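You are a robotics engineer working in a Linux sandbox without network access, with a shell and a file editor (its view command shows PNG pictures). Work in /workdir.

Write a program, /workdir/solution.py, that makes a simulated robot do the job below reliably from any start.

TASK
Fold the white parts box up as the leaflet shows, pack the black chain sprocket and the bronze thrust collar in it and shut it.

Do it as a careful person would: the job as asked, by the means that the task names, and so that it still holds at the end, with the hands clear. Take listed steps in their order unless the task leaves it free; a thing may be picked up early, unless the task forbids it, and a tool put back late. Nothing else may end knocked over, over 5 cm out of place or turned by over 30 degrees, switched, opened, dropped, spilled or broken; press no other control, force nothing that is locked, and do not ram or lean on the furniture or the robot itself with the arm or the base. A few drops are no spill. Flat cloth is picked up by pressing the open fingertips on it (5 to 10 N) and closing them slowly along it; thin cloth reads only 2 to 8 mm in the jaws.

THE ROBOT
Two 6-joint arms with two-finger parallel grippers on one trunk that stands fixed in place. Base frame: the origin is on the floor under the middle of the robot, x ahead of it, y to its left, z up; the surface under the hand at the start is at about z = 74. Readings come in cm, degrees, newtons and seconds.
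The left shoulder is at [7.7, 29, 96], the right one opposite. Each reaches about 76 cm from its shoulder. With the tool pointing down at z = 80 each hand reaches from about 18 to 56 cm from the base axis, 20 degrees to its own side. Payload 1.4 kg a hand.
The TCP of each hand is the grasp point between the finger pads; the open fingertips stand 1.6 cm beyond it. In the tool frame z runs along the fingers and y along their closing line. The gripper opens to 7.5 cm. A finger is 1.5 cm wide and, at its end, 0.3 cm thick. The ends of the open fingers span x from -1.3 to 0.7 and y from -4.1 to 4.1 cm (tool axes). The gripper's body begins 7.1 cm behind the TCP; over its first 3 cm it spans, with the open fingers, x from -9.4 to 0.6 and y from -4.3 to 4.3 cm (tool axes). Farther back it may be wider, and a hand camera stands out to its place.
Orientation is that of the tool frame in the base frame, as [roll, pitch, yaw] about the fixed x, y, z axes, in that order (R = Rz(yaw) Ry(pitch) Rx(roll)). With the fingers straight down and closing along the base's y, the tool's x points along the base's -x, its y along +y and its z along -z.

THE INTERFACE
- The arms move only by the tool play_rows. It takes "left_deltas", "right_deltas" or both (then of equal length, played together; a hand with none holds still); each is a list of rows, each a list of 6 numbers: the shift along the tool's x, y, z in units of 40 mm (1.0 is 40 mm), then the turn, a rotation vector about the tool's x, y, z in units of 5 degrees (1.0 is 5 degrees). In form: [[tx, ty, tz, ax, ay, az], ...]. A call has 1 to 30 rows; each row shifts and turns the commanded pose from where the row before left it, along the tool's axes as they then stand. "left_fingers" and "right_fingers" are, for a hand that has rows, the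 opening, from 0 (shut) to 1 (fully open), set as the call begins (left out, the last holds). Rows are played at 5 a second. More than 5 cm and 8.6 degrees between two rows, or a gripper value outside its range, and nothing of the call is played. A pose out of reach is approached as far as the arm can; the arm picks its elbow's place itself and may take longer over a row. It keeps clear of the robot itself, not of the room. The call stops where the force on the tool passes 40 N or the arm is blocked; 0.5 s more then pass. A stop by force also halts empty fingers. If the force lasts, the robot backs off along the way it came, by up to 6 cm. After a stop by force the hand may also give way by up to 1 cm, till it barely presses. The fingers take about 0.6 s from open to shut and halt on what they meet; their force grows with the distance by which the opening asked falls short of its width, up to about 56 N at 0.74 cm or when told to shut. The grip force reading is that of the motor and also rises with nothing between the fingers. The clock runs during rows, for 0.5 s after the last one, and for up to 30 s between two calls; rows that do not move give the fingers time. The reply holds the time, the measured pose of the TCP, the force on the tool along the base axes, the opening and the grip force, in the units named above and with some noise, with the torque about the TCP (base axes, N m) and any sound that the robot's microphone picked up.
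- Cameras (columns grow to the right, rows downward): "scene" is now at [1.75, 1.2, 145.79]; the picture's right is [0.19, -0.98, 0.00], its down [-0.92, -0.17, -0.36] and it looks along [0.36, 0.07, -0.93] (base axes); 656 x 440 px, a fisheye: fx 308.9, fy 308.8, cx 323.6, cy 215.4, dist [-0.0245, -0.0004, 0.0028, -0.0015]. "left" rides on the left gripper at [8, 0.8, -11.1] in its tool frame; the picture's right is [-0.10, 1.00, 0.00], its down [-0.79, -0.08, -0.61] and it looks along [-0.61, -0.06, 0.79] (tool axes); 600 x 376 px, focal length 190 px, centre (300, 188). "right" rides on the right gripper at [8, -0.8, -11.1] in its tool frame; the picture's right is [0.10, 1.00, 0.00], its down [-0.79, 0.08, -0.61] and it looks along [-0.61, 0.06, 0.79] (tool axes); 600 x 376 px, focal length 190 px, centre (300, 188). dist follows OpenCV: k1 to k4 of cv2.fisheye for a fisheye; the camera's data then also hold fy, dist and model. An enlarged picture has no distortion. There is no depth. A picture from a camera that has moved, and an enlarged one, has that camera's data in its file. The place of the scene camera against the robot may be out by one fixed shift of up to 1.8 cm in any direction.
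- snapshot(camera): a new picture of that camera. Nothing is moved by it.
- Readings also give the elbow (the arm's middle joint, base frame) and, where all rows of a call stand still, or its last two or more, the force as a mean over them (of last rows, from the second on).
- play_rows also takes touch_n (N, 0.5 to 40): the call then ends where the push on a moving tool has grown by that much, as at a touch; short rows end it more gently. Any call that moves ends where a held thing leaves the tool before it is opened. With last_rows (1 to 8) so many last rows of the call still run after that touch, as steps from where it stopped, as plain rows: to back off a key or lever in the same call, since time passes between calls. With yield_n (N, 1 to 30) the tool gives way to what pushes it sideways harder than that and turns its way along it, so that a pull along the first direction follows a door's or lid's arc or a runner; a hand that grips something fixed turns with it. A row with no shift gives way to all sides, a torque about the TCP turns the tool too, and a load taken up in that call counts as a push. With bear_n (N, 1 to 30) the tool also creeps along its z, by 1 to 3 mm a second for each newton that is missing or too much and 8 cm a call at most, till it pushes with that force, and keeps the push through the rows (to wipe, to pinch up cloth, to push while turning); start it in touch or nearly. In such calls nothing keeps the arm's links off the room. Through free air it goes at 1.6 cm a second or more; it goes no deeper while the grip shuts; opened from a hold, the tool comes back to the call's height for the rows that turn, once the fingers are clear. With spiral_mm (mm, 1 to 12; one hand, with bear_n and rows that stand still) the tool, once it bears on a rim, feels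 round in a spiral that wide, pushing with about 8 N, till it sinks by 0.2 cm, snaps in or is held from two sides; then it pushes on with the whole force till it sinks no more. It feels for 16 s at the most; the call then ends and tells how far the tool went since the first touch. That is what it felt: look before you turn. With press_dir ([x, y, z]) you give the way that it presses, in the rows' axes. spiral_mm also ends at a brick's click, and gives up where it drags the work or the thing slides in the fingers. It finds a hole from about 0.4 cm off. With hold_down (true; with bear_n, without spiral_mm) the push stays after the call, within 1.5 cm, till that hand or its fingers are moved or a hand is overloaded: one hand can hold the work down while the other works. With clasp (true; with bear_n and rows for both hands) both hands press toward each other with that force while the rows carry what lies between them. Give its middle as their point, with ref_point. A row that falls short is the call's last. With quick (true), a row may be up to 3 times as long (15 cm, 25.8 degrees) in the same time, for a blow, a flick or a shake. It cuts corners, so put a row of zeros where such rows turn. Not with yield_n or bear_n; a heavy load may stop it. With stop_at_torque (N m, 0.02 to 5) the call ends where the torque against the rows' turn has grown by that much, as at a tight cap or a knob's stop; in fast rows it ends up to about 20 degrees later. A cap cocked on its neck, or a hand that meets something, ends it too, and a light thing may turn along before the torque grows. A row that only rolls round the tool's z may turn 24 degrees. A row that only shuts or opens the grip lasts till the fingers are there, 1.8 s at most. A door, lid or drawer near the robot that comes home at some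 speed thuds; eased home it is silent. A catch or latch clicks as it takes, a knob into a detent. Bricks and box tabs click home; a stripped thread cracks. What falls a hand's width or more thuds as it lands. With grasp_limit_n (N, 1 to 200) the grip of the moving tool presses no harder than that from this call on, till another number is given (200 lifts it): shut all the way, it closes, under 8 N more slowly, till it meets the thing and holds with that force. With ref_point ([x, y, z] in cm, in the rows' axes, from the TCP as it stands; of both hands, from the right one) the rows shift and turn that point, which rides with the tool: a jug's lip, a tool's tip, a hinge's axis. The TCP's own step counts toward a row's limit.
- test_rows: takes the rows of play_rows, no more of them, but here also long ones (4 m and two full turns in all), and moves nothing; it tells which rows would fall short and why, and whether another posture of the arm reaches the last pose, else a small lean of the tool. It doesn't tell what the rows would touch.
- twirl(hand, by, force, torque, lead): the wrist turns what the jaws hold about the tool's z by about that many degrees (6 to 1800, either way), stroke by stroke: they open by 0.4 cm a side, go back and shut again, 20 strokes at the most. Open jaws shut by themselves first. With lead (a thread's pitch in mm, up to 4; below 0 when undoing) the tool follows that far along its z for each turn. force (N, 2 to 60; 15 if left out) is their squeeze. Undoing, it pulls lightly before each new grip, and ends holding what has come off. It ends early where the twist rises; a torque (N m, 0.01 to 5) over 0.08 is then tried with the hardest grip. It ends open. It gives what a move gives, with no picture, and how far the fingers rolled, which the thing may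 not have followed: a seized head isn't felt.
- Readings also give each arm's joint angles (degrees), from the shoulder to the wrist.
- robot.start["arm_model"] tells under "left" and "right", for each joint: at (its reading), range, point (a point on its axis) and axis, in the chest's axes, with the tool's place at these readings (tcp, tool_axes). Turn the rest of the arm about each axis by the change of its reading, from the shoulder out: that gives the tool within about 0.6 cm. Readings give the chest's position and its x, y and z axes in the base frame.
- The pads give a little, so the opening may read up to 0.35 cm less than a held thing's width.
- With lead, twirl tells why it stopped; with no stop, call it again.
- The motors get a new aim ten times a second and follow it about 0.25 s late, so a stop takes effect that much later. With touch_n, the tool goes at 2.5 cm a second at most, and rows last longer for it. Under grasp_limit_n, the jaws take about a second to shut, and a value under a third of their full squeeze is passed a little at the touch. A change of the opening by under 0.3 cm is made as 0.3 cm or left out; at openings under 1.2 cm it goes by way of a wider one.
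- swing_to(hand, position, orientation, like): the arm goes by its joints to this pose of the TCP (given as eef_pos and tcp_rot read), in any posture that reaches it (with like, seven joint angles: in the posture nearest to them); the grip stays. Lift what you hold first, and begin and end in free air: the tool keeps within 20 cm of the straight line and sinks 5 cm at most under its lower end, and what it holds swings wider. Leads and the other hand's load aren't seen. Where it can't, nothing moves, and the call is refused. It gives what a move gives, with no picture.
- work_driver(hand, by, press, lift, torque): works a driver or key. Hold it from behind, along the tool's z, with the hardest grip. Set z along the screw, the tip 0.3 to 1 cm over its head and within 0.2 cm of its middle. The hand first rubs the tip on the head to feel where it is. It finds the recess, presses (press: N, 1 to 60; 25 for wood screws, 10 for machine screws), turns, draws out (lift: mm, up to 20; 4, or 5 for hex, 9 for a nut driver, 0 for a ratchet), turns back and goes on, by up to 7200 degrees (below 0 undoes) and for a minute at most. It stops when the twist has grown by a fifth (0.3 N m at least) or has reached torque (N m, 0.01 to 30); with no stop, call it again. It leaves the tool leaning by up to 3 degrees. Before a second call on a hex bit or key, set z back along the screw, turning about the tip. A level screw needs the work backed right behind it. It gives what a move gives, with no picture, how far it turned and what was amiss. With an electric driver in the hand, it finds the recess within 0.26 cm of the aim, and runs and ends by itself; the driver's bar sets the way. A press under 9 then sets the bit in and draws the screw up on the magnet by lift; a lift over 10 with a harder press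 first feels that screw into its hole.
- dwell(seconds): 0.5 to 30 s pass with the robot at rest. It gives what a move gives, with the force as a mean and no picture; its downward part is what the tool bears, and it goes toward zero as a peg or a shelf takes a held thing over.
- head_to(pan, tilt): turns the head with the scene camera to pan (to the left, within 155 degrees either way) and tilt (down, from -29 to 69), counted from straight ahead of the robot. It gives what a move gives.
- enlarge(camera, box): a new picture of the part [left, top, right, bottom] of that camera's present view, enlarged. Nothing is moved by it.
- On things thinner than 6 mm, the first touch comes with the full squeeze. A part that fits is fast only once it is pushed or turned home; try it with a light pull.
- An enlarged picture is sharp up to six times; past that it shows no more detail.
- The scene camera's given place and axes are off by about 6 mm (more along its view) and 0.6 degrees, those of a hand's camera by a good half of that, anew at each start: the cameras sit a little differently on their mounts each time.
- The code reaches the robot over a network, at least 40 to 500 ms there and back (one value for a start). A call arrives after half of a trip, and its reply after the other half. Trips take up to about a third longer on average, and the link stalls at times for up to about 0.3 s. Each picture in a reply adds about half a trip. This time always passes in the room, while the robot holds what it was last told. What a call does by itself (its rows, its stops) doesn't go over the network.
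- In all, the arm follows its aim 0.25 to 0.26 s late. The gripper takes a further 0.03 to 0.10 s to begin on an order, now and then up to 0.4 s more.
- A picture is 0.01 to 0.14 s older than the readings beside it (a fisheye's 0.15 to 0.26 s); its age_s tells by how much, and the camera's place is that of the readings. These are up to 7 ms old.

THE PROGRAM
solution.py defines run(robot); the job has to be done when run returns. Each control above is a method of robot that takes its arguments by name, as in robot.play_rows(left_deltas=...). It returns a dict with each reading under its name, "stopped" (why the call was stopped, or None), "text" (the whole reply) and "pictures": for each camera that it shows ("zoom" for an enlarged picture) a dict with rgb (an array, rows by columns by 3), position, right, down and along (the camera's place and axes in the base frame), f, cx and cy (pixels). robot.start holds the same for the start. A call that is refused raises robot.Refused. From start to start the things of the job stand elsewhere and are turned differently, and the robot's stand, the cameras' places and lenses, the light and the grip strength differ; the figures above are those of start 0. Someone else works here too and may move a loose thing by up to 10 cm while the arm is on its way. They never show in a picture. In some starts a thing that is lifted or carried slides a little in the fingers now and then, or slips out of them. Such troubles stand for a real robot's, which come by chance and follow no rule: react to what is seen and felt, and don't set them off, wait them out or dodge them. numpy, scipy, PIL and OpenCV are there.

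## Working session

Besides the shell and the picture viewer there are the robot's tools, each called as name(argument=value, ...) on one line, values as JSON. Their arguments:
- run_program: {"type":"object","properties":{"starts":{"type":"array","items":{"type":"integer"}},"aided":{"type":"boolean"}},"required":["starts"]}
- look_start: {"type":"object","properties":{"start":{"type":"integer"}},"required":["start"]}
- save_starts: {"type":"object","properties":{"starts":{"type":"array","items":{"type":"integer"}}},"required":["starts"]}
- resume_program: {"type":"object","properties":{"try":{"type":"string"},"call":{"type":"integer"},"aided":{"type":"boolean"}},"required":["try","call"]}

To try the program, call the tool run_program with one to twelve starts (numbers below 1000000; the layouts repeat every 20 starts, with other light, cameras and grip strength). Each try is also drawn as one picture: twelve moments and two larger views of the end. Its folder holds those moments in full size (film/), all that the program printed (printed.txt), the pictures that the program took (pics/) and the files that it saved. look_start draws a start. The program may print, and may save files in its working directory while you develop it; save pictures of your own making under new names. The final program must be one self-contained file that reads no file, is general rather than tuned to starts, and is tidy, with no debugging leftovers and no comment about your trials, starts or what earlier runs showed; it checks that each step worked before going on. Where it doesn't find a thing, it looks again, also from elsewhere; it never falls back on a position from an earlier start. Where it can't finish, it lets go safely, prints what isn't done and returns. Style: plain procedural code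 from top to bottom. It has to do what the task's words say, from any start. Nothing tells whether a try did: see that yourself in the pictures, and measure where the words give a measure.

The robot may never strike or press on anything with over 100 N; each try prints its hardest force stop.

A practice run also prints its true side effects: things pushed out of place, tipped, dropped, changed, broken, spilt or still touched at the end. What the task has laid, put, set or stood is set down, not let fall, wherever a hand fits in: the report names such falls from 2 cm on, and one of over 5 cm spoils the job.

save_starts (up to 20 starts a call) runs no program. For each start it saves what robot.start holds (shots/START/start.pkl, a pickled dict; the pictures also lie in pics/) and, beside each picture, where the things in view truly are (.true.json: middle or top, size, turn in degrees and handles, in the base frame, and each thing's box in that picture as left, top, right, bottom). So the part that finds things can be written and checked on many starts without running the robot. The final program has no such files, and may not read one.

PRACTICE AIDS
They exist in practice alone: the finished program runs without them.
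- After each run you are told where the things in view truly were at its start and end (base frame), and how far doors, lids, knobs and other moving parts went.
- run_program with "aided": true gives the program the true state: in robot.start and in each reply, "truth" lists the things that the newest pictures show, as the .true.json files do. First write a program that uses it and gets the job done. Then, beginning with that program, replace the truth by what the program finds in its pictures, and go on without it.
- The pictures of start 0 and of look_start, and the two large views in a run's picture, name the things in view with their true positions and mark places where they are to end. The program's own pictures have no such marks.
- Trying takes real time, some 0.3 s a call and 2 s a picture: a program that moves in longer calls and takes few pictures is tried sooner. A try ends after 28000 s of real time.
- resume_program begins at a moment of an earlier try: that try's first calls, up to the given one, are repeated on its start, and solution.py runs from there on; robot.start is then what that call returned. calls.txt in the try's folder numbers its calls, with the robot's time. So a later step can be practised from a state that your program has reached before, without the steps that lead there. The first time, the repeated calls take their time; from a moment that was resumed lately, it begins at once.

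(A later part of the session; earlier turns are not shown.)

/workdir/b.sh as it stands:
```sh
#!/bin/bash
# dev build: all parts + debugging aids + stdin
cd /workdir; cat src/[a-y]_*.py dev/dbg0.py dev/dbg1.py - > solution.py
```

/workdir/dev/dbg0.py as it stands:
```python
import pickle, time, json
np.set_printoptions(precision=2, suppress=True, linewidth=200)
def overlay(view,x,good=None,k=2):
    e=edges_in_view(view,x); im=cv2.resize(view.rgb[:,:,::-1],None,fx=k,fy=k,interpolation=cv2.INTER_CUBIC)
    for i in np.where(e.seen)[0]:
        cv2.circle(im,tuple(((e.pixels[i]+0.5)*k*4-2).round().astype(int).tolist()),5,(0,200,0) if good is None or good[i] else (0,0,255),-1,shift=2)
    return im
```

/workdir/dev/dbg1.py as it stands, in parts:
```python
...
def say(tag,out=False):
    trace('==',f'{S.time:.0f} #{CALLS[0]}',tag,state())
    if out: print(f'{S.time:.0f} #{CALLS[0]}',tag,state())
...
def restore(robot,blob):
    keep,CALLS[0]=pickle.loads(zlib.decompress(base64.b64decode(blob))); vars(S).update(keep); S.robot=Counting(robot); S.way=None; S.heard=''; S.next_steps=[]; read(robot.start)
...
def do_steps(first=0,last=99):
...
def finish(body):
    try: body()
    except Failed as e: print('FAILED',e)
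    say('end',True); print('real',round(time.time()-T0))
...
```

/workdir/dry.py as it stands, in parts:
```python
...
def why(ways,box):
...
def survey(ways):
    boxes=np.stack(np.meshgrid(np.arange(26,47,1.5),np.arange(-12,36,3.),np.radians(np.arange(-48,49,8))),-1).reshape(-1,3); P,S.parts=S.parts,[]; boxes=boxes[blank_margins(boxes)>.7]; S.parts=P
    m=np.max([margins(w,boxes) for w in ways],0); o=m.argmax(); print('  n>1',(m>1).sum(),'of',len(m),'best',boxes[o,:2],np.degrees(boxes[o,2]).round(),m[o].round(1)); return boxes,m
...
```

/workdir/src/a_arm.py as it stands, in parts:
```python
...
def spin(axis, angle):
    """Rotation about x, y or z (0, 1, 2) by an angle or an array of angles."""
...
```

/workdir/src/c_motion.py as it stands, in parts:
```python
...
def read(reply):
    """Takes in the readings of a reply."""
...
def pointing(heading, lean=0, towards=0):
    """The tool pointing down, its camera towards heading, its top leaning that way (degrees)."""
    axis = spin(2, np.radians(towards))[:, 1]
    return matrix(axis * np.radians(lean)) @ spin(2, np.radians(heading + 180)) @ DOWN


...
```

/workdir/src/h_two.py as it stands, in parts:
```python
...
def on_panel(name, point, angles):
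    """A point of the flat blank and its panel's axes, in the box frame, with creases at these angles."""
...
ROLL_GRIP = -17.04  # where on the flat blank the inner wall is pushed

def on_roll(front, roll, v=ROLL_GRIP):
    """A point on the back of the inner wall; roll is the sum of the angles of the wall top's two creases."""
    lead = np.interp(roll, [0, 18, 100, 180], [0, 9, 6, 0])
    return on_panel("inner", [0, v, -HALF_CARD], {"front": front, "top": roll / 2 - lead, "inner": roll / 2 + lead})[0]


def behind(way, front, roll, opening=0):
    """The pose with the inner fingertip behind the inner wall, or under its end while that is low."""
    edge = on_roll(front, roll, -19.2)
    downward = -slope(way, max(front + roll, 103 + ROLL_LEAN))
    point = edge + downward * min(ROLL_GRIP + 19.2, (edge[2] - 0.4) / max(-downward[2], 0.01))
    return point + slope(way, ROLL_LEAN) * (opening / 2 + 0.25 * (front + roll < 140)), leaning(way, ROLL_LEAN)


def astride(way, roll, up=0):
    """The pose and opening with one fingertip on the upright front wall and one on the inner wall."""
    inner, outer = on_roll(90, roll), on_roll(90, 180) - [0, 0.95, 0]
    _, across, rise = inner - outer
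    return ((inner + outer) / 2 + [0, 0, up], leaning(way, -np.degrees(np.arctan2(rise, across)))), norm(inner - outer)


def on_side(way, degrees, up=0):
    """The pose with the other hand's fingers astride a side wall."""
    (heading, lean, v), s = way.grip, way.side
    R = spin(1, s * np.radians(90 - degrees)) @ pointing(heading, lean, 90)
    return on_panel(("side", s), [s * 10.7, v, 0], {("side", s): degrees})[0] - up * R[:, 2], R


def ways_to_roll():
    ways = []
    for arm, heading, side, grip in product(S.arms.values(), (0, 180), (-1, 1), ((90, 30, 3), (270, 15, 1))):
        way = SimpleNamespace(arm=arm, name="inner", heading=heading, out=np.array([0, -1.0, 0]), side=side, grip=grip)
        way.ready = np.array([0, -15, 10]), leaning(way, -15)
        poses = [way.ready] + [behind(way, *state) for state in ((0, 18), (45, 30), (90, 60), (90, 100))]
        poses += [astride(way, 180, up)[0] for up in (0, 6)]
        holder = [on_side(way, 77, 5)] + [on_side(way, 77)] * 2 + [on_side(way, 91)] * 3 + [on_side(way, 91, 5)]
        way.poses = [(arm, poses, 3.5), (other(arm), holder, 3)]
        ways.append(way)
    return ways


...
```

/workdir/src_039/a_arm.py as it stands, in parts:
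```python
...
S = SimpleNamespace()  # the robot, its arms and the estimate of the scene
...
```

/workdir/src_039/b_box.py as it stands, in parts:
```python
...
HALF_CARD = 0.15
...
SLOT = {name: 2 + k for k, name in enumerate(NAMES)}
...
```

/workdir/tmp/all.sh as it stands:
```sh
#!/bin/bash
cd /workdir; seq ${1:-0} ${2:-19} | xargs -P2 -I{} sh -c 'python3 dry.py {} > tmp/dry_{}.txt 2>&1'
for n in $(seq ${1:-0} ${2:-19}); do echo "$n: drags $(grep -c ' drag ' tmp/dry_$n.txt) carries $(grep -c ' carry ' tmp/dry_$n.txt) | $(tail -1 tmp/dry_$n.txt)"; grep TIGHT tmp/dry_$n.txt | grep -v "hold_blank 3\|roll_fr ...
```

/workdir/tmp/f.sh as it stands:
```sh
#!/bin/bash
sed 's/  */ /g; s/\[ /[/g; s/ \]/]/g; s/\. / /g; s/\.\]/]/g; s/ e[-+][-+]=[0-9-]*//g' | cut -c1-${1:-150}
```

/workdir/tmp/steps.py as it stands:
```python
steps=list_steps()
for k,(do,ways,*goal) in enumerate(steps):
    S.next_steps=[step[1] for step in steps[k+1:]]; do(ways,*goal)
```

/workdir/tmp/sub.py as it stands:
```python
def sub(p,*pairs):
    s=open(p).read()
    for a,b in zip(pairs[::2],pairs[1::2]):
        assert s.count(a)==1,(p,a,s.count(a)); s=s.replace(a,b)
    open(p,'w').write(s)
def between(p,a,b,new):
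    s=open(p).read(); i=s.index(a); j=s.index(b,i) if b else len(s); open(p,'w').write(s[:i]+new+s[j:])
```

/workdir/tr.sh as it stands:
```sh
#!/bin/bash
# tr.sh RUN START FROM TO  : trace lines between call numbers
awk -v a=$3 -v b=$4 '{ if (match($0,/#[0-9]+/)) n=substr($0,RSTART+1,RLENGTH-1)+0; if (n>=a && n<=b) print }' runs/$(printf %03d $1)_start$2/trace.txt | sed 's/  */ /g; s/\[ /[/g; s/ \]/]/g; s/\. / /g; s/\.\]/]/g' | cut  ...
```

```bash
cd /workdir && cat > tmp/r1.py <<'E'
for s in (-1,1):
    S.x[SLOT['side',s]]=np.radians(78)
    for t in (-1,1): S.x[SLOT['ear',s,t]]=np.radians(85)
S.x[SLOT['inner']]=np.radians(18)
ways=ways_to_roll()
for w in ways:
    print(w.arm.hand,w.heading,w.side,w.grip,end=' '); b,m=survey([w]); why([w],[*b[m.argmax(),:2],np.degrees(b[m.argmax(),2])])
E
python3 dry.py 0 "$(cat tmp/r1.py)"
```

```text
parts [[40.0, -21.0], [62.0, -8.0]] [[50.0, -33.0], [40.0, -33.0]] 70
left 0 -1 (90, 30, 3)   n>1 0 of 946 best [45.5 30. ] 24.0 -7.1
    l slack -28@2 J4 room 6.0 r slack -26@0 J6 room 3.0 gap [-2.9 -4.6 -4.4  0.4  0.2  4.3  5.2]
left 0 -1 (270, 15, 1)   n>1 0 of 946 best [32. 18.] 0.0 -5.0
    l slack -20@5 J6 room 5.3 r slack -14@0 Jstr room -1.9 gap [-0.4 -4.9 -1.  -0.1 -0.1 -1.7 -1.5]
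left 0 1 (90, 30, 3)   n>1 0 of 946 best [41. 30.] 24.0 -6.0
    l slack -24@5 J6 room 6.0 r slack -23@0 J4 room 6.1 gap [ 3.  -4.  -2.2  1.1  0.6  1.2  2.6]
left 0 1 (270, 15, 1)   n>1 0 of 946 best [32. 18.] 0.0 -5.0
    l slack -20@5 J6 room 5.3 r slack -15@0 J4 room 6.7 gap [-4.3 -4.6 -0.8 -2.6 -2.  -4.1 -4.1]
left 180 -1 (90, 30, 3)   n>1 0 of 946 best [45.5 30. ] 24.0 -6.5
    l slack -25@2 J4 room 6.0 r slack -26@0 J6 room 3.0 gap [-1.2 -3.9 -2.6 -1.  -0.3  5.5  4.5]
left 180 -1 (270, 15, 1)   n>1 0 of 946 best [39.5  6. ] -40.0 -3.6
    l slack -14@1 Jstr room -2.5 r slack -14@0 Jstr room 6.8 gap [-1.9 -4.8 -2.6 -0.9 -0.9 -0.3 -0.1]
left 180 1 (90, 30, 3)   n>1 0 of 946 best [45.5 30. ] 16.0 -6.0
    l slack -23@2 J4 room 6.0 r slack -24@0 J4 room 6.7 gap [-1.7 -4.1 -4.1 -0.9 -0.6  3.1  3.3]
left 180 1 (270, 15, 1)   n>1 0 of 946 best [39.5  9. ] -40.0 -3.6
    l slack -1@1 J4 room -2.6 r slack -14@0 Jstr room 6.7 gap [-4.9 -5.  -4.5 -4.5 -4.7 -5.  -4.9]
right 0 -1 (90, 30, 3)   n>1 0 of 946 best [35. 21.] -8.0 -0.1
    r slack -0@1 J6 room 4.7 l slack 5@0 J6 room 3.1 gap [13.9 19.2 12.5  3.5  3.3  0.9  3.5]
right 0 -1 (270, 15, 1)   n>1 0 of 946 best [35. 21.] -8.0 -0.1
    r slack -0@1 J6 room 4.7 l slack 18@1 J3 room 3.5 gap [ 9.4 16.9  9.6  1.1  1.2 -0.5  0.7]
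right 0 1 (90, 30, 3)   n>1 0 of 946 best [38. 15.] -16.0 -0.0
    r slack 2@1 J6 room 4.2 l slack -0@0 J4 room 9.8 gap [16.5 20.5 13.5  5.   5.4  3.9  5.4]
right 0 1 (270, 15, 1)   n>1 0 of 946 best [36.5  9. ] -24.0 -0.1
    r slack 10@1 J6 room -0.6 l slack -0@0 J4 room 9.2 gap [12.9 18.7 14.3  5.9  5.6  0.8  1.6]
right 180 -1 (90, 30, 3)   n>1 0 of 946 best [42.5  9. ] 0.0 -0.0
    r slack -0@6 Jstr room 9.0 l slack 33@0 J3 room 9.9 gap [16.5 20.4 13.4  5.   5.4  3.8  5.4]
right 180 -1 (270, 15, 1)   n>1 0 of 946 best [42.5  9. ] 0.0 -0.0
    r slack -0@6 Jstr room 9.0 l slack 4@1 J6 room 9.9 gap [12.9 18.6 14.2  6.   5.6  0.5  1.5]
right 180 1 (90, 30, 3)   n>1 0 of 946 best [42.5  9. ] 0.0 -0.0
    r slack -0@6 Jstr room 9.0 l slack 5@0 J4 room 9.2 gap [13.9 19.5 12.7  3.6  3.6  1.1  3.4]
right 180 1 (270, 15, 1)   n>1 0 of 946 best [42.5  9. ] 0.0 -0.0
    r slack -0@6 Jstr room 9.0 l slack 3@0 J4 room 9.1 gap [ 9.5 17.3  9.8  1.5  1.6 -1.5  0.3]
```

```bash
cd /workdir && python3 - <<'E'
exec(open('tmp/sub.py').read())
sub('src/h_two.py','def on_roll(front, roll, v=ROLL_GRIP):','def on_roll(way, front, roll, v=ROLL_GRIP):','on_panel("inner", [0, v, -HALF_CARD]','on_panel("inner", [way.u, v, -HALF_CARD]','on_roll(front, roll, -19.2)','on_roll(way, front, roll, -19.2)','on_roll(90, roll), on_roll(90, 180)','on_roll(way, 90, roll), on_roll(way, 90, 180)',
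'def ways_to_roll():','def ways_to_roll(U=2,G=(90,35,3.3)):',' ((90, 30, 3), (270, 15, 1))):',' [G]):','side=side, grip=grip)','side=side, grip=grip, u=-U*side)')
E
cat > tmp/r1.py <<'E'
for s in (-1,1):
    S.x[SLOT['side',s]]=np.radians(78)
    for t in (-1,1): S.x[SLOT['ear',s,t]]=np.radians(85)
S.x[SLOT['inner']]=np.radians(18)
for U,G in ((0,(90,35,3.3)),(1.5,(90,30,3.5)),(1.5,(90,35,3.3)),(3.5,(90,30,3.5)),(3.5,(90,20,3.5)),(1.5,(90,40,3))):
  print(U,G)
  for w in ways_to_roll(U,G)[4:]:
    print(w.arm.hand,w.heading,w.side,end=' '); b,m=survey([w]); why([w],[*b[m.argmax(),:2],np.degrees(b[m.argmax(),2])])
E
python3 dry.py 0 "$(cat tmp/r1.py)" | paste - - | cut -c1-220
```

```text
parts [[40.0, -21.0], [62.0, -8.0]] [[50.0, -33.0], [40.0, -33.0]] 70	0 (90, 35, 3.3)
right 0 -1   n>1 0 of 946 best [39.5  6. ] -24.0 -0.1	    r slack -0@1 J6 room 2.4 l slack 16@0 J6 room 9.2 gap [15.5 20.7 13.9  4.8  4.8  2.4  5.1]
right 0 1   n>1 0 of 946 best [35. 12.] -16.0 0.2	    r slack 1@1 J6 room 1.1 l slack 9@0 J4 room 10.7 gap [17.9 20.9 14.6  6.   6.5  4.7  6.7]
right 180 -1   n>1 0 of 946 best [ 42.5 -12. ] -32.0 0.3	    r slack 35@1 J3 room 2.1 l slack 31@6 J4 room 11.0 gap [18.  21.  14.9  6.4  6.8  4.8  6.7]
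right 180 1   n>1 0 of 946 best [45.5  0. ] 8.0 -0.0	    r slack 12@6 J4 room 9.3 l slack -0@0 Jstr room 8.4 gap [15.5 20.9 14.   4.9  5.   2.4  5. ]
1.5 (90, 30, 3.5)	right 0 -1   n>1 0 of 946 best [42.5  9. ] -32.0 -0.0
    r slack 14@1 J6 room 3.8 l slack -0@0 J6 room 12.5 gap [14.4 19.9 13.5  4.3  4.2  1.4  3.9]	right 0 1   n>1 0 of 946 best [33.5 21. ] -8.0 0.6
    r slack 4@1 J6 room 1.7 l slack 14@0 J4 room 11.6 gap [16.9 21.4 14.6  6.3  6.7  5.1  6.8]	right 180 -1   n>1 0 of 946 best [33.5 18. ] -8.0 0.7
    r slack 5@6 Jstr room 4.0 l slack 13@1 J3 room 1.8 gap [16.9 21.3 14.5  6.3  6.7  5.2  6.9]	right 180 1   n>1 0 of 946 best [ 39.5 -12. ] 8.0 -0.0
    r slack 28@2 J4 room 10.4 l slack -0@1 Jstr room 8.1 gap [14.3 20.2 13.7  4.5  4.4  1.8  3.8]	1.5 (90, 35, 3.3)
right 0 -1   n>1 0 of 946 best [38. 15.] -16.0 -0.1	    r slack -0@1 J6 room 5.6 l slack 5@0 J6 room 6.7 gap [15.5 20.7 14.3  5.   4.9  2.1  5. ]
right 0 1   n>1 0 of 946 best [33.5 21. ] -8.0 0.9	    r slack 4@1 J6 room 1.7 l slack 12@0 J4 room 11.5 gap [17.9 21.3 15.3  6.8  7.2  5.8  7.6]
right 180 -1   n>1 261 of 946 best [39.5 12. ] -8.0 1.3	    r slack 8@6 Jstr room 9.3 l slack 27@1 J3 room 7.5 gap [17.9 21.4 15.3  6.9  7.3  5.8  7.7]
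right 180 1   n>1 0 of 946 best [45.5  0. ] 8.0 -0.0	    r slack 17@6 J4 room 9.8 l slack -0@0 Jstr room 8.4 gap [15.5 20.9 14.4  5.2  5.1  2.4  5. ]
3.5 (90, 30, 3.5)	right 0 -1   n>1 0 of 946 best [42.5  9. ] -32.0 -0.0
    r slack 10@1 J6 room 5.4 l slack -0@0 J6 room 12.5 gap [14.4 20.1 14.   5.2  4.4  1.4  3.8]	right 0 1   n>1 0 of 946 best [35. 21.] -8.0 0.3
    r slack 3@0 J6 room 1.2 l slack 11@0 J4 room 11.3 gap [16.9 22.2 15.8  7.9  8.3  4.8  7.8]	right 180 -1   n>1 0 of 946 best [35. 15.] -8.0 0.3
    r slack 7@6 Jstr room 7.5 l slack 16@1 J3 room 3.2 gap [16.9 22.2 15.9  8.   8.3  4.8  7.9]	right 180 1   n>1 0 of 946 best [ 39.5 -12. ] 8.0 -0.0
    r slack 29@0 J4 room 10.5 l slack -0@1 Jstr room 8.1 gap [14.3 20.4 14.   5.2  4.6  1.8  3.8]	3.5 (90, 20, 3.5)
right 0 -1   n>1 0 of 946 best [39.5  9. ] -40.0 -0.1	    r slack 14@1 J3 room -0.2 l slack -0@0 J6 room 9.8 gap [11.7 18.1 12.1  3.6  2.6 -0.6  1.3]
right 0 1   n>1 0 of 946 best [35. 18.] -8.0 -0.0	    r slack -0@0 J6 room 1.2 l slack 15@0 J4 room 11.4 gap [14.6 21.  14.3  7.   7.3  3.3  5.4]
right 180 -1   n>1 0 of 946 best [45.5 -6. ] 8.0 -0.0	    r slack -0@1 Jstr room 7.1 l slack 49@6 J4 room 11.8 gap [14.6 20.3 14.5  7.2  7.4  2.9  5.1]
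right 180 1   n>1 0 of 946 best [42.5 -3. ] 16.0 -0.0	    r slack 19@0 J4 room 9.7 l slack -0@0 Jstr room 8.7 gap [11.7 18.3 12.1  3.7  2.6 -0.4  1.1]
1.5 (90, 40, 3)	right 0 -1   n>1 0 of 946 best [41. -3.] -40.0 -0.1
    r slack -1@1 J3 room -0.3 l slack 4@0 J6 room 11.5 gap [16.5 21.1 15.1  5.9  5.8  3.2  6. ]	right 0 1   n>1 0 of 946 best [33.5 21. ] -8.0 0.9
    r slack 4@1 J6 room 1.7 l slack 9@6 J6 room 11.3 gap [18.8 21.1 15.9  7.3  7.6  6.2  8.4]	right 180 -1   n>1 251 of 946 best [42.5  0. ] -32.0 1.8
    r slack 28@1 J3 room 3.4 l slack 10@0 J6 room 11.9 gap [18.9 21.2 16.1  7.6  7.8  6.3  8.4]	right 180 1   n>1 0 of 946 best [44.  9.] 0.0 -0.0
    r slack -0@6 Jstr room 9.0 l slack 4@0 Jstr room 8.7 gap [16.6 21.2 15.1  5.8  5.8  3.   6.1]	
```

```bash
cd /workdir && python3 - <<'E'
exec(open('tmp/sub.py').read())
between('src/h_two.py','def on_side','        way.ready = np.array([0, -15','''def on_side(way, degrees, up=0):
    """The pose with the other hand's fingers astride a side wall, leaning towards the lid."""
    R = spin(1, way.side * np.radians(90 - degrees)) @ pointing(90, 38, 90)
    return on_panel(("side", way.side), [way.side * 10.7, 3.1, 0], {("side", way.side): degrees})[0] - up * R[:, 2], R


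def ways_to_roll():
    ways = []
    for arm, side in product(S.arms.values(), (-1, 1)):
        way = SimpleNamespace(arm=arm, name="inner", heading=90 - 90 * side, out=np.array([0, -1.0, 0]), side=side)
''')
sub('src/h_two.py','[way.u, v, -HALF_CARD]','[-1.5 * way.side, v, -HALF_CARD]')
E
sed -i 's/hold_blank 3\\|roll_front 14/hold_blank 3/' tmp/all.sh; tmp/all.sh
```

```text
0: drags 1 carries 2 | 812s 326 shut_lid lid l cpu 0.2
  TIGHT roll_front 10 l arms/room/joint/table [14.4  2.1 16.5  4.4] {('side', -1): -0.4}
  TIGHT roll_front 20 l arms/room/joint/table [12.   3.1 20.   4.5] {('side', -1): -0.7}
  TIGHT roll_front 29 r arms/room/joint/table [ 5.7 10.4 34.9  4.5] {('ear', 1, -1): -0.7}
  TIGHT roll_front 31 r arms/room/joint/table [ 5.7 10.4 34.9  4.5] {('ear', 1, -1): -0.7}
1: drags 1 carries 2 | 811s 326 shut_lid lid l cpu 0.2
  TIGHT roll_front 10 l arms/room/joint/table [14.4  4.1 20.4  4.4] {('side', -1): -0.4}
  TIGHT roll_front 20 l arms/room/joint/table [12.   5.2 24.5  4.5] {('side', -1): -0.7}
  TIGHT roll_front 29 r arms/room/joint/table [ 5.7 10.8 34.5  4.5] {('ear', 1, -1): -0.7}
  TIGHT roll_front 31 r arms/room/joint/table [ 5.7 10.8 34.5  4.5] {('ear', 1, -1): -0.7}
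2: drags 1 carries 2 | 806s 328 shut_lid lid l cpu 0.2
  TIGHT roll_front 10 l arms/room/joint/table [14.4  2.3 16.7  4.4] {('side', -1): -0.4}
  TIGHT roll_front 20 l arms/room/joint/table [12.   3.3 20.4  4.5] {('side', -1): -0.7}
  TIGHT roll_front 29 r arms/room/joint/table [ 5.7 10.1 35.5  4.5] {('ear', 1, -1): -0.7}
  TIGHT roll_front 31 r arms/room/joint/table [ 5.7 10.1 35.5  4.5] {('ear', 1, -1): -0.7}
3: drags 1 carries 2 | 807s 328 shut_lid lid l cpu 0.2
  TIGHT roll_front 10 l arms/room/joint/table [14.4  2.6 17.2  4.4] {('side', -1): -0.4}
  TIGHT roll_front 20 l arms/room/joint/table [12.   3.6 21.1  4.5] {('side', -1): -0.7}
  TIGHT roll_front 29 r arms/room/joint/table [ 5.7  9.7 36.5  4.5] {('ear', 1, -1): -0.7}
  TIGHT roll_front 31 r arms/room/joint/table [ 5.7  9.7 36.5  4.5] {('ear', 1, -1): -0.7}
4: drags 1 carries 3 | 817s 334 shut_lid lid l cpu 0.2
  TIGHT roll_front 10 l arms/room/joint/table [14.4  2.6 17.2  4.4] {('side', -1): -0.4}
  TIGHT roll_front 20 l arms/room/joint/table [12.   3.6 21.1  4.5] {('side', -1): -0.7}
  TIGHT roll_front 29 r arms/room/joint/table [ 5.7  9.7 36.5  4.5] {('ear', 1, -1): -0.7}
  TIGHT roll_front 31 r arms/room/joint/table [ 5.7  9.7 36.5  4.5] {('ear', 1, -1): -0.7}
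5: drags 0 carries 2 | 796s 319 shut_lid lid l cpu 0.2
  TIGHT roll_front 10 l arms/room/joint/table [14.4  4.1 20.4  4.4] {('side', -1): -0.4}
  TIGHT roll_front 20 l arms/room/joint/table [12.   5.2 24.6  4.5] {('side', -1): -0.7}
  TIGHT roll_front 29 r arms/room/joint/table [ 5.7 10.8 34.5  4.5] {('ear', 1, -1): -0.7}
  TIGHT roll_front 31 r arms/room/joint/table [ 5.7 10.8 34.5  4.5] {('ear', 1, -1): -0.7}
6: drags 1 carries 3 | 819s 334 shut_lid lid l cpu 0.2
  TIGHT roll_front 10 l arms/room/joint/table [14.4  2.  16.5  4.4] {('side', -1): -0.4}
  TIGHT roll_front 20 l arms/room/joint/table [12.   2.8 19.7  4.5] {('side', -1): -0.7}
  TIGHT roll_front 29 r arms/room/joint/table [ 5.7  8.4 34.2  4.5] {('ear', 1, -1): -0.7}
  TIGHT roll_front 31 r arms/room/joint/table [ 5.7  8.5 34.2  4.5] {('ear', 1, -1): -0.7}
7: drags 1 carries 2 | 807s 328 shut_lid lid l cpu 0.2
  TIGHT roll_front 10 l arms/room/joint/table [14.4  2.1 16.5  4.4] {('side', -1): -0.4}
  TIGHT roll_front 20 l arms/room/joint/table [12.   3.1 20.   4.5] {('side', -1): -0.7}
  TIGHT roll_front 29 r arms/room/joint/table [ 5.7 10.4 34.8  4.5] {('ear', 1, -1): -0.7}
  TIGHT roll_front 31 r arms/room/joint/table [ 5.7 10.4 34.8  4.5] {('ear', 1, -1): -0.7}
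8: drags 3 carries 5 | 871s 360 shut_lid lid l cpu 1.9
  TIGHT roll_front 10 l arms/room/joint/table [14.4  2.4 16.9  4.4] {('side', -1): -0.4}
  TIGHT roll_front 20 l arms/room/joint/table [12.   3.4 20.6  4.5] {('side', -1): -0.7}
  TIGHT roll_front 29 r arms/room/joint/table [ 5.7  9.5 35.8  4.5] {('ear', 1, -1): -0.7}
  TIGHT roll_front 31 r arms/room/joint/table [ 5.7  9.5 35.8  4.5] {('ear', 1, -1): -0.7}
9: drags 1 carries 2 | 802s 326 shut_lid lid l cpu 0.2
  TIGHT roll_front 10 l arms/room/joint/table [14.4  2.1 16.5  4.4] {('side', -1): -0.4}
  TIGHT roll_front 20 l arms/room/joint/table [12.   3.1 20.   4.5] {('side', -1): -0.7}
  TIGHT roll_front 29 r arms/room/joint/table [ 5.7 10.4 34.8  4.5] {('ear', 1, -1): -0.7}
  TIGHT roll_front 31 r arms/room/joint/table [ 5.7 10.4 34.8  4.5] {('ear', 1, -1): -0.7}
10: drags 0 carries 3 | 808s 327 shut_lid lid l cpu 0.2
  TIGHT roll_front 10 l arms/room/joint/table [14.4  4.2 20.6  4.4] {('side', -1): -0.4}
  TIGHT roll_front 20 l arms/room/joint/table [12.   5.3 24.9  4.5] {('side', -1): -0.7}
  TIGHT roll_front 29 r arms/room/joint/table [ 5.7 10.8 34.8  4.5] {('ear', 1, -1): -0.7}
  TIGHT roll_front 31 r arms/room/joint/table [ 5.7 10.8 34.8  4.5] {('ear', 1, -1): -0.7}
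11: drags 1 carries 2 | 816s 327 shut_lid lid l cpu 0.2
  TIGHT roll_front 10 l arms/room/joint/table [14.3  6.3 29.9  4.4] {('side', -1): -0.4}
  TIGHT roll_front 20 l arms/room/joint/table [12.   7.5 34.7  4.5] {('side', -1): -0.7}
  TIGHT roll_front 29 r arms/room/joint/table [ 5.7 11.2 38.5  4.5] {('ear', 1, -1): -0.7}
  TIGHT roll_front 31 r arms/room/joint/table [ 5.7 11.2 38.5  4.5] {('ear', 1, -1): -0.7}
12: drags 1 carries 2 | 807s 325 shut_lid lid l cpu 0.2
  TIGHT roll_front 10 l arms/room/joint/table [14.4  4.4 21.3  4.4] {('side', -1): -0.4}
  TIGHT roll_front 20 l arms/room/joint/table [12.   5.5 25.7  4.5] {('side', -1): -0.7}
  TIGHT roll_front 29 r arms/room/joint/table [ 5.7 10.7 35.5  4.5] {('ear', 1, -1): -0.7}
  TIGHT roll_front 31 r arms/room/joint/table [ 5.7 10.7 35.5  4.5] {('ear', 1, -1): -0.7}
13: drags 0 carries 3 | 809s 327 shut_lid lid l cpu 0.2
  TIGHT roll_front 10 l arms/room/joint/table [14.4  2.3 16.7  4.4] {('side', -1): -0.4}
  TIGHT roll_front 20 l arms/room/joint/table [12.   3.3 20.3  4.5] {('side', -1): -0.7}
  TIGHT roll_front 29 r arms/room/joint/table [ 5.7 10.1 35.5  4.5] {('ear', 1, -1): -0.7}
  TIGHT roll_front 31 r arms/room/joint/table [ 5.7 10.1 35.5  4.5] {('ear', 1, -1): -0.7}
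14: drags 1 carries 2 | 817s 328 shut_lid lid l cpu 0.2
  TIGHT roll_front 10 l arms/room/joint/table [14.3  6.  25.3  4.4] {('side', -1): -0.4}
  TIGHT roll_front 20 l arms/room/joint/table [12.   7.1 30.   4.5] {('side', -1): -0.7}
  TIGHT roll_front 29 r arms/room/joint/table [ 5.8 10.7 33.7  4.5] {('ear', 1, -1): -0.7}
  TIGHT roll_front 31 r arms/room/joint/table [ 5.8 10.7 33.7  4.5] {('ear', 1, -1): -0.7}
15: drags 1 carries 2 | 800s 326 shut_lid lid l cpu 0.2
  TIGHT roll_front 10 l arms/room/joint/table [14.4  1.9 21.3  4.4] {('side', -1): -0.4}
  TIGHT roll_front 20 l arms/room/joint/table [12.   2.7 24.   4.5] {('side', -1): -0.7}
  TIGHT roll_front 29 r arms/room/joint/table [ 5.7 10.8 37.5  4.5] {('ear', 1, -1): -0.7}
  TIGHT roll_front 31 r arms/room/joint/table [ 5.7 10.8 37.5  4.5] {('ear', 1, -1): -0.7}
16: drags 1 carries 2 | 801s 326 shut_lid lid l cpu 0.2
  TIGHT roll_front 10 l arms/room/joint/table [14.4  3.5 23.7  4.4] {('side', -1): -0.4}
  TIGHT roll_front 20 l arms/room/joint/table [12.   4.4 26.8  4.5] {('side', -1): -0.7}
  TIGHT roll_front 29 r arms/room/joint/table [ 5.7 10.9 35.8  4.5] {('ear', 1, -1): -0.7}
  TIGHT roll_front 31 r arms/room/joint/table [ 5.7 10.9 35.8  4.5] {('ear', 1, -1): -0.7}
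17: drags 1 carries 2 | 818s 326 shut_lid lid l cpu 0.2
  TIGHT roll_front 10 l arms/room/joint/table [14.3  6.3 29.9  4.4] {('side', -1): -0.4}
  TIGHT roll_front 20 l arms/room/joint/table [12.   7.5 34.7  4.5] {('side', -1): -0.7}
  TIGHT roll_front 29 r arms/room/joint/table [ 5.7 11.2 38.5  4.5] {('ear', 1, -1): -0.7}
  TIGHT roll_front 31 r arms/room/joint/table [ 5.7 11.2 38.5  4.5] {('ear', 1, -1): -0.7}
18: drags 1 carries 4 | 840s 340 shut_lid lid r cpu 0.2
  TIGHT roll_front 10 r arms/room/joint/table [14.4  1.6 40.8  4.4] {('side', 1): -0.4}
  TIGHT roll_front 20 r arms/room/joint/table [12.1  2.7 43.9  4.5] {('side', 1): -0.7}
  TIGHT roll_front 29 l arms/room/joint/table [ 5.6  7.7 51.6  4.5] {('ear', -1, -1): -0.7}
  TIGHT roll_front 31 l arms/room/joint/table [ 5.6  7.8 51.6  4.5] {('ear', -1, -1): -0.7}
19: drags 1 carries 2 | 806s 326 shut_lid lid l cpu 0.2
  TIGHT roll_front 10 l arms/room/joint/table [14.3  4.5 21.7  4.4] {('side', -1): -0.4}
  TIGHT roll_front 20 l arms/room/joint/table [12.   5.6 26.2  4.5] {('side', -1): -0.7}
  TIGHT roll_front 29 r arms/room/joint/table [ 5.7 10.5 35.8  4.5] {('ear', 1, -1): -0.7}
  TIGHT roll_front 31 r arms/room/joint/table [ 5.7 10.6 35.8  4.5] {('ear', 1, -1): -0.7}
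```

```bash
cd /workdir && sed -i 's/grep -v "hold_blank 3"/grep -v "hold_blank 3\\|roll_front"/' tmp/all.sh && cat > ck.py <<'E'
# usage: ck.py RUN:START:tag ...  -> prints BLOBS (time -> blob) for embedding
import sys,glob,zlib,base64,pickle
out={}
for a in sys.argv[1:]:
    r,s,t=a.split(':'); f=glob.glob(f'runs/{int(r):03d}_*start{s}*/**/ck_{t}.pkl',recursive=True)
    f=[x for x in f if f'start{s}/' in x or f'start{s}_' in x][0]; b=open(f,'rb').read(); keep,call=pickle.loads(b)
    out[keep['time']]=base64.b64encode(zlib.compress(b)); print('call',call,f,file=sys.stderr)
print('BLOBS=%r'%out); print("def pick(robot): return BLOBS[min(BLOBS,key=lambda t:abs(t-robot.start['time_s']))]")
E
(python3 ck.py 39:18:7 39:4:7; cat <<'E'
def rolled_ok(): return min(S.truth.get('white parts box '+n,{'now':90})['now'] for n in ('front wall','wall top','inner wall'))>80
def run(robot):
    def body():
        restore(robot,pick(robot)); do_steps(7,8); read(S.robot.dwell(seconds=2)); say('rolled',True)
        if rolled_ok(): do_steps(8,99)
    finish(body)
E
) | ./b.sh; python3 -c "import solution"; sed -n 245,250p runs/039_start18/calls.txt | cut -c1-150; sed -n 267,271p runs/039_start4/calls.txt | cut -c1-150
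```

```text
245 548.2 s play_rows
246 550.9 s play_rows
247 551.0 s snapshot
248 555.2 s play_rows
249 557.5 s play_rows
250 557.6 s snapshot
267 538.3 s play_rows
268 538.4 s snapshot
269 541.5 s play_rows
270 541.6 s snapshot
271 543.4 s play_rows
call 247 runs/039_start18/ck_7.pkl
call 268 runs/039_start4/ck_7.pkl
```

resume_program(try="039_start18", call=247, aided=true)

```text
start 18: the program ran to its end; ended at 609 s after 37 calls; force stops 0; side effects: none; picture: runs/040_start18/film.png
truly, at the start (base frame, cm): white parts box middle [28.8, 29.9, 74.1], turned -160.0 degrees; black chain sprocket middle [38.2, -8.7, 74.8], turned 78.0 degrees; white parts box inside top [28.9, 29.7, 74.3], turned -160.0 degrees; bronze thrust collar middle [50.9, -7.2, 74.8], turned -3.0 degrees; white parts box back wall middle [32.3, 20.1, 74.1], turned to -0.0 degrees (shut 90.0, open 0.0); white parts box right side middle [19.0, 26.4, 74.1], turned to -0.0 degrees (shut 90.0, open 0.0); white parts box left side middle [38.7, 33.4, 74.1], turned to -0.0 degrees (shut 90.0, open 0.0); white parts box right back ear middle [22.5, 16.7, 74.1], turned to 0.0 degrees (shut 90.0, open 0.0); white parts box left back ear middle [42.1, 23.7, 74.1], turned to 0.0 degrees (shut 90.0, open 0.0); white parts box front wall middle [25.3, 39.7, 74.1], turned to -0.0 degrees (shut 90.0, open 0.0); white parts box wall top middle [24.3, 42.6, 74.1], turned to -0.0 degrees (shut 90.0, open 0.0); white parts box left front ear middle [35.2, 43.0, 74.1], turned to -0.0 degrees (shut 90.0, open 0.0); white parts box lid middle [35.7, 10.7, 74.1], turned to 0.0 degrees (shut 90.0, open 0.0); white parts box inner wall middle [23.3, 45.5, 74.1], turned to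 -0.0 degrees (shut 90.0, open 0.0); white parts box right lid wing middle [27.0, 7.3, 74.1], turned to 0.0 degrees (shut 90.0, open 0.0); white parts box left lid wing middle [44.5, 13.6, 74.1], turned to 0.0 degrees (shut 90.0, open 0.0)
truly, at the end (base frame, cm): white parts box middle [36.0, 8.3, 74.2], turned 174.0 degrees; black chain sprocket middle [49.4, -29.2, 74.8], turned 46.0 degrees; white parts box inside top [35.9, 8.2, 74.3], turned 174.0 degrees; bronze thrust collar middle [39.7, -28.7, 74.8], turned -27.0 degrees; white parts box inner wall middle [36.9, 17.4, 80.8], turned to 69.5 degrees (shut 90.0, open 0.0); white parts box wall top middle [37.1, 19.5, 78.8], turned to 21.2 degrees (shut 90.0, open 0.0); white parts box left front ear middle [42.0, 15.3, 77.4], turned to 85.9 degrees (shut 90.0, open 0.0); white parts box front wall middle [36.9, 17.7, 76.3], turned to 51.7 degrees (shut 90.0, open 0.0); white parts box right front ear middle [31.3, 16.4, 77.5], turned to 84.5 degrees (shut 90.0, open 0.0); white parts box left side middle [44.1, 7.5, 76.9], turned to 78.9 degrees (shut 90.0, open 0.0); white parts box right side middle [27.7, 9.2, 76.8], turned to 76.7 degrees (shut 90.0, open 0.0); white parts box left back ear middle [40.5, 0.2, 77.4], turned to 83.9 degrees (shut 90.0, open 0.0); white parts box right back ear middle [29.5, 0.5, 77.5], turned to 67.0 degrees (shut 90.0, open 0.0); white parts box back wall middle [34.9, -2.0, 74.2], turned to -0.0 degrees (shut 90.0, open 0.0); white parts box lid middle [33.9, -11.9, 74.1], turned to -0.0 degrees (shut 90.0, open 0.0); white parts box left lid wing middle [43.2, -13.1, 74.2], turned to 0.0 degrees (shut 90.0, open 0.0)
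truly, parts that move: white parts box back wall turns from 90 (shut) to 0 (open) degrees: -0 at the start, -4.4 to 2.2 on the way, -0 at the end; white parts box right side turns from 90 (shut) to 0 (open) degrees: -0 at the start, -0 to 129.4 on the way, 76.7 at the end; white parts box left side turns from 90 (shut) to 0 (open) degrees: -0 at the start, -0 to 133.4 on the way, 78.9 at the end; white parts box right back ear turns from 90 (shut) to 0 (open) degrees: 0 at the start, 0 to 143.4 on the way, 67 at the end; white parts box left back ear turns from 90 (shut) to 0 (open) degrees: 0 at the start, 0 to 143.9 on the way, 83.9 at the end; white parts box front wall turns from 90 (shut) to 0 (open) degrees: -0 at the start, -0.1 to 90.7 on the way, 51.7 at the end; white parts box wall top turns from 90 (shut) to 0 (open) degrees: -0 at the start, -0 to 47.4 on the way, 21.2 at the end; white parts box left front ear turns from 90 (shut) to 0 (open) degrees: -0 at the start, -0 to 145.4 on the way, 85.9 at the end
609 #284 rolled front=52 top=21 inner=70 s-=79 e--=86 e-+=84 s+=77 e+-=84 e++=67 B[36.0, 8.3, 74.2],174,0
609 #284 end front=52 top=21 inner=70 s-=79 e--=86 e-+=84 s+=77 e+-=84 e++=67 B[36.0, 8.3, 74.2],174,0
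real 1825
```

```bash
ls /workdir/runs | tail -3
```

```text
039_start4
039_start8
040_start18
```

```bash
cd /workdir; ./tr.sh 40 18 247 290 230 | tmp/f.sh 190; ls runs/040_start18/pics | grep zoom.png
```

```text
#248 park:3 r [4.9 47.7 23.6] d [0.2 0.2 0.3] F [-4 0 2] op 7.50 g 0 inner=18 s-=79 s+=77 B[35.5, 8.8, 74.2],176,0
#249 travel:9 l [-0 -15 10] d [-0.1 0.7 -0.5] F [-1 0 2] op 7.49 g 0 inner=18 s-=79 s+=77 B[35.5, 8.8, 74.2],176,0
 look 0 #250 l ok=True 228/0.95 dpose [0 0.2] -0.6 {'inner': 2.4} 0.1s inner=18 s-=79 s+=77 B[35.5, 8.8, 74.2],176,0
#251 travel:9 r [9.3 6.2 6.9] d [0.1 0 0] F [-1 -0 3] op 4.50 g 0 inner=18 s-=79 s+=77 B[35.5, 8.8, 74.2],176,0
#252 roll_front:9 r [8.4 3.1 3.1] d [-0.3 0.4 0] F [1 4 1] op 4.50 g 0 inner=18 s-=79 s+=77 B[35.5, 8.8, 74.2],176,0
#253 roll_front:10 r [8.4 3.1 3.1] d [-0.1 0.3 -0] F [2 4 8] op 0.21 g 54 inner=18 s-=79 s+=76 B[35.7, 8.7, 74.1],176,0
 look 1 #254 l ok=True 176/0.96 dpose [0 0.2] -0.8 {} 0.2s inner=18 s-=79 s+=76 B[35.7, 8.7, 74.1],176,0
#255 roll_front:14 l [-1.5 -22.3 5.2] d [-0.2 0.2 -0.2] F [5 3 1] op 0.00 g 40 inner=18 s-=79 s+=76 B[35.7, 8.8, 74.1],176,0
#256 roll_front:15 l [-1.5 -18.3 0.2] d [-0.4 -0.5 -0.1] F [-3 -6 1] op 0.00 g 40 inner=19 s-=79 s+=76 B[35.7, 8.8, 74.1],176,0
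#257 roll_front:17 l [-1.5 -8.6 8.9] d [-0.3 -0 -0.6] F [-4 -2 -1] op 0.00 g 40 front=75 top=8 inner=28 s-=79 s+=75 B[35.9, 8.5, 74.1],175,0
#258 roll_front:18 l [-1.5 -9.6 8.1] d [-0.3 0 -0.5] F [2 1 1] op 2.70 g 0 front=77 top=6 inner=26 s-=78 s+=75 B[35.9, 8.5, 74.1],175,0
#259 roll_front:19 l [-1.5 -10.7 7.2] d [-0.6 0 -0.5] F [4 1 2] op 5.39 g 0 front=77 top=6 inner=26 s-=78 s+=75 B[35.9, 8.5, 74.1],175,0
#260 roll_front:20 r [7.6 3.1 3.2] d [0.1 0.3 -0.1] F [4 2 7] op 0.21 g 55 front=77 top=6 inner=25 s-=78 s+=90 B[35.9, 8.5, 74.1],175,0
#263 roll_front:23 l [-1.5 -7.6 6.8] d [-0.3 0.2 -0.4] F [-5 -5 -0] op 5.38 g 0 front=90 top=15 inner=38 s-=78 s+=91 B[35.9, 8.4, 74.1],174,0
#264 roll_front:23 l [-1.5 -6.8 6.3] d [-0.3 0.8 0.1] F [0 -3 4] op 5.39 g 0 front=90 top=19 inner=44 s-=78 s+=91 B[35.9, 8.4, 74.1],174,0
#265 roll_front:23 l [-1.5 -6.4 5.6] d [-0.3 0.7 0.5] F [-1 -4 5] op 5.41 g 1 front=90 top=22 inner=49 s-=78 s+=91 B[35.9, 8.4, 74.1],174,0
#266 roll_front:23 l [-1.5 -6.1 4.8] d [-0.4 0.4 0.9] F [0 -6 9] op 5.44 g 3 front=90 top=22 inner=53 s-=78 s+=91 B[35.9, 8.4, 74.1],174,0
#267 roll_front:23 l [-1.5 -6.1 4] d [-0.4 0.4 0.8] F [-1 -6 8] op 5.44 g 2 front=90 top=19 inner=70 s-=78 s+=91 B[35.9, 8.4, 74.1],174,0
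#269 roll_front:27 l [-1.5 -6 3.7] d [-0.6 0.1 1.2] F [-1 -10 9] op 4.35 g 3 front=91 top=13 inner=86 s-=79 s+=91 B[36.0, 8.3, 74.1],174,0
#270 roll_front:27 l [-1.5 -6.2 3.3] d [-0.6 0.2 1.6] F [1 -8 9] op 3.71 g 4 front=91 top=14 inner=93 s-=80 s+=91 B[36.0, 8.3, 74.1],174,0
#271 roll_front:27 l [-1.5 -6.4 2.9] d [-0.6 0.3 1.8] F [3 -7 11] op 3.19 g 23 front=90 top=13 inner=102 s-=81 s+=91 B[36.0, 8.3, 74.1],174,0
#272 roll_front:27 l [-1.5 -6.8 2.7] d [-0.6 0.6 1.9] F [4 -7 16] op 2.79 g 26 front=90 top=16 inner=108 s-=82 s+=91 B[36.0, 8.3, 74.1],174,0
#274 roll_front:29 l [-1.5 -7.3 2.5] d [-0.6 0.6 1.9] F [2 -8 14] op 1.65 g 42 front=90 top=33 inner=118 s-=85 s+=91 B[36.0, 8.3, 74.1],174,0
#276 roll_front:31 l [-1.5 -7.3 2.5] d [-0.5 0.5 1.8] F [3 -2 12] op 0.93 g 49 front=90 top=47 inner=126 s-=87 s+=91 B[36.0, 8.3, 74.1],174,0
#277 roll_front:32 l [-1.5 -7.3 2.5] d [-0.4 0.9 0.6] F [-0 1 2] op 3.02 g 1 front=89 top=37 inner=116 s-=87 s+=92 B[36.0, 8.3, 74.1],174,0
#278 roll_front:33 l [-1.5 -7.3 8.5] d [0 0.5 -0.4] F [-0 1 -2] op 3.01 g 0 front=52 top=21 inner=70 s-=79 s+=92 B[36.0, 8.3, 74.1],174,0
#279 roll_front:34 r [7.6 3.1 3.2] d [-0 0.7 -0.4] F [-3 -2 -2] op 3.51 g 0 front=52 top=21 inner=70 s-=79 s+=77 B[36.0, 8.3, 74.2],174,0
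#280 roll_front:35 r [7.6 6.2 7.1] d [-0.2 -0 0.2] F [-2 -5 -2] op 3.51 g 0 front=52 top=21 inner=70 s-=79 s+=77 B[36.0, 8.3, 74.2],174,0
#281 rise:5 r [7.6 6.2 8] d [-0.1 0.3 -0] F [1 -0 -4] op 3.51 g 0 front=52 top=21 inner=70 s-=79 s+=77 B[36.0, 8.3, 74.2],174,0
#282 park:3 r [4.6 48.6 23.6] d [0.1 0.2 0.1] F [-0 -1 -2] op 3.51 g 0 front=52 top=21 inner=70 s-=79 s+=77 B[36.0, 8.3, 74.2],174,0
== 606 #283 roll_front front=52 top=21 inner=70 s-=79 s+=77 B[36.0, 8.3, 74.2],174,0
== 606 #283 CHECKPOINT 8 front=52 top=21 inner=70 s-=79 s+=77 B[36.0, 8.3, 74.2],174,0
== 609 #284 rolled front=52 top=21 inner=70 s-=79 s+=77 B[36.0, 8.3, 74.2],174,0
== 609 #284 end front=52 top=21 inner=70 s-=79 s+=77 B[36.0, 8.3, 74.2],174,0
307_zoom.png
313_zoom.png
318_zoom.png
320_zoom.png
328_zoom.png
```

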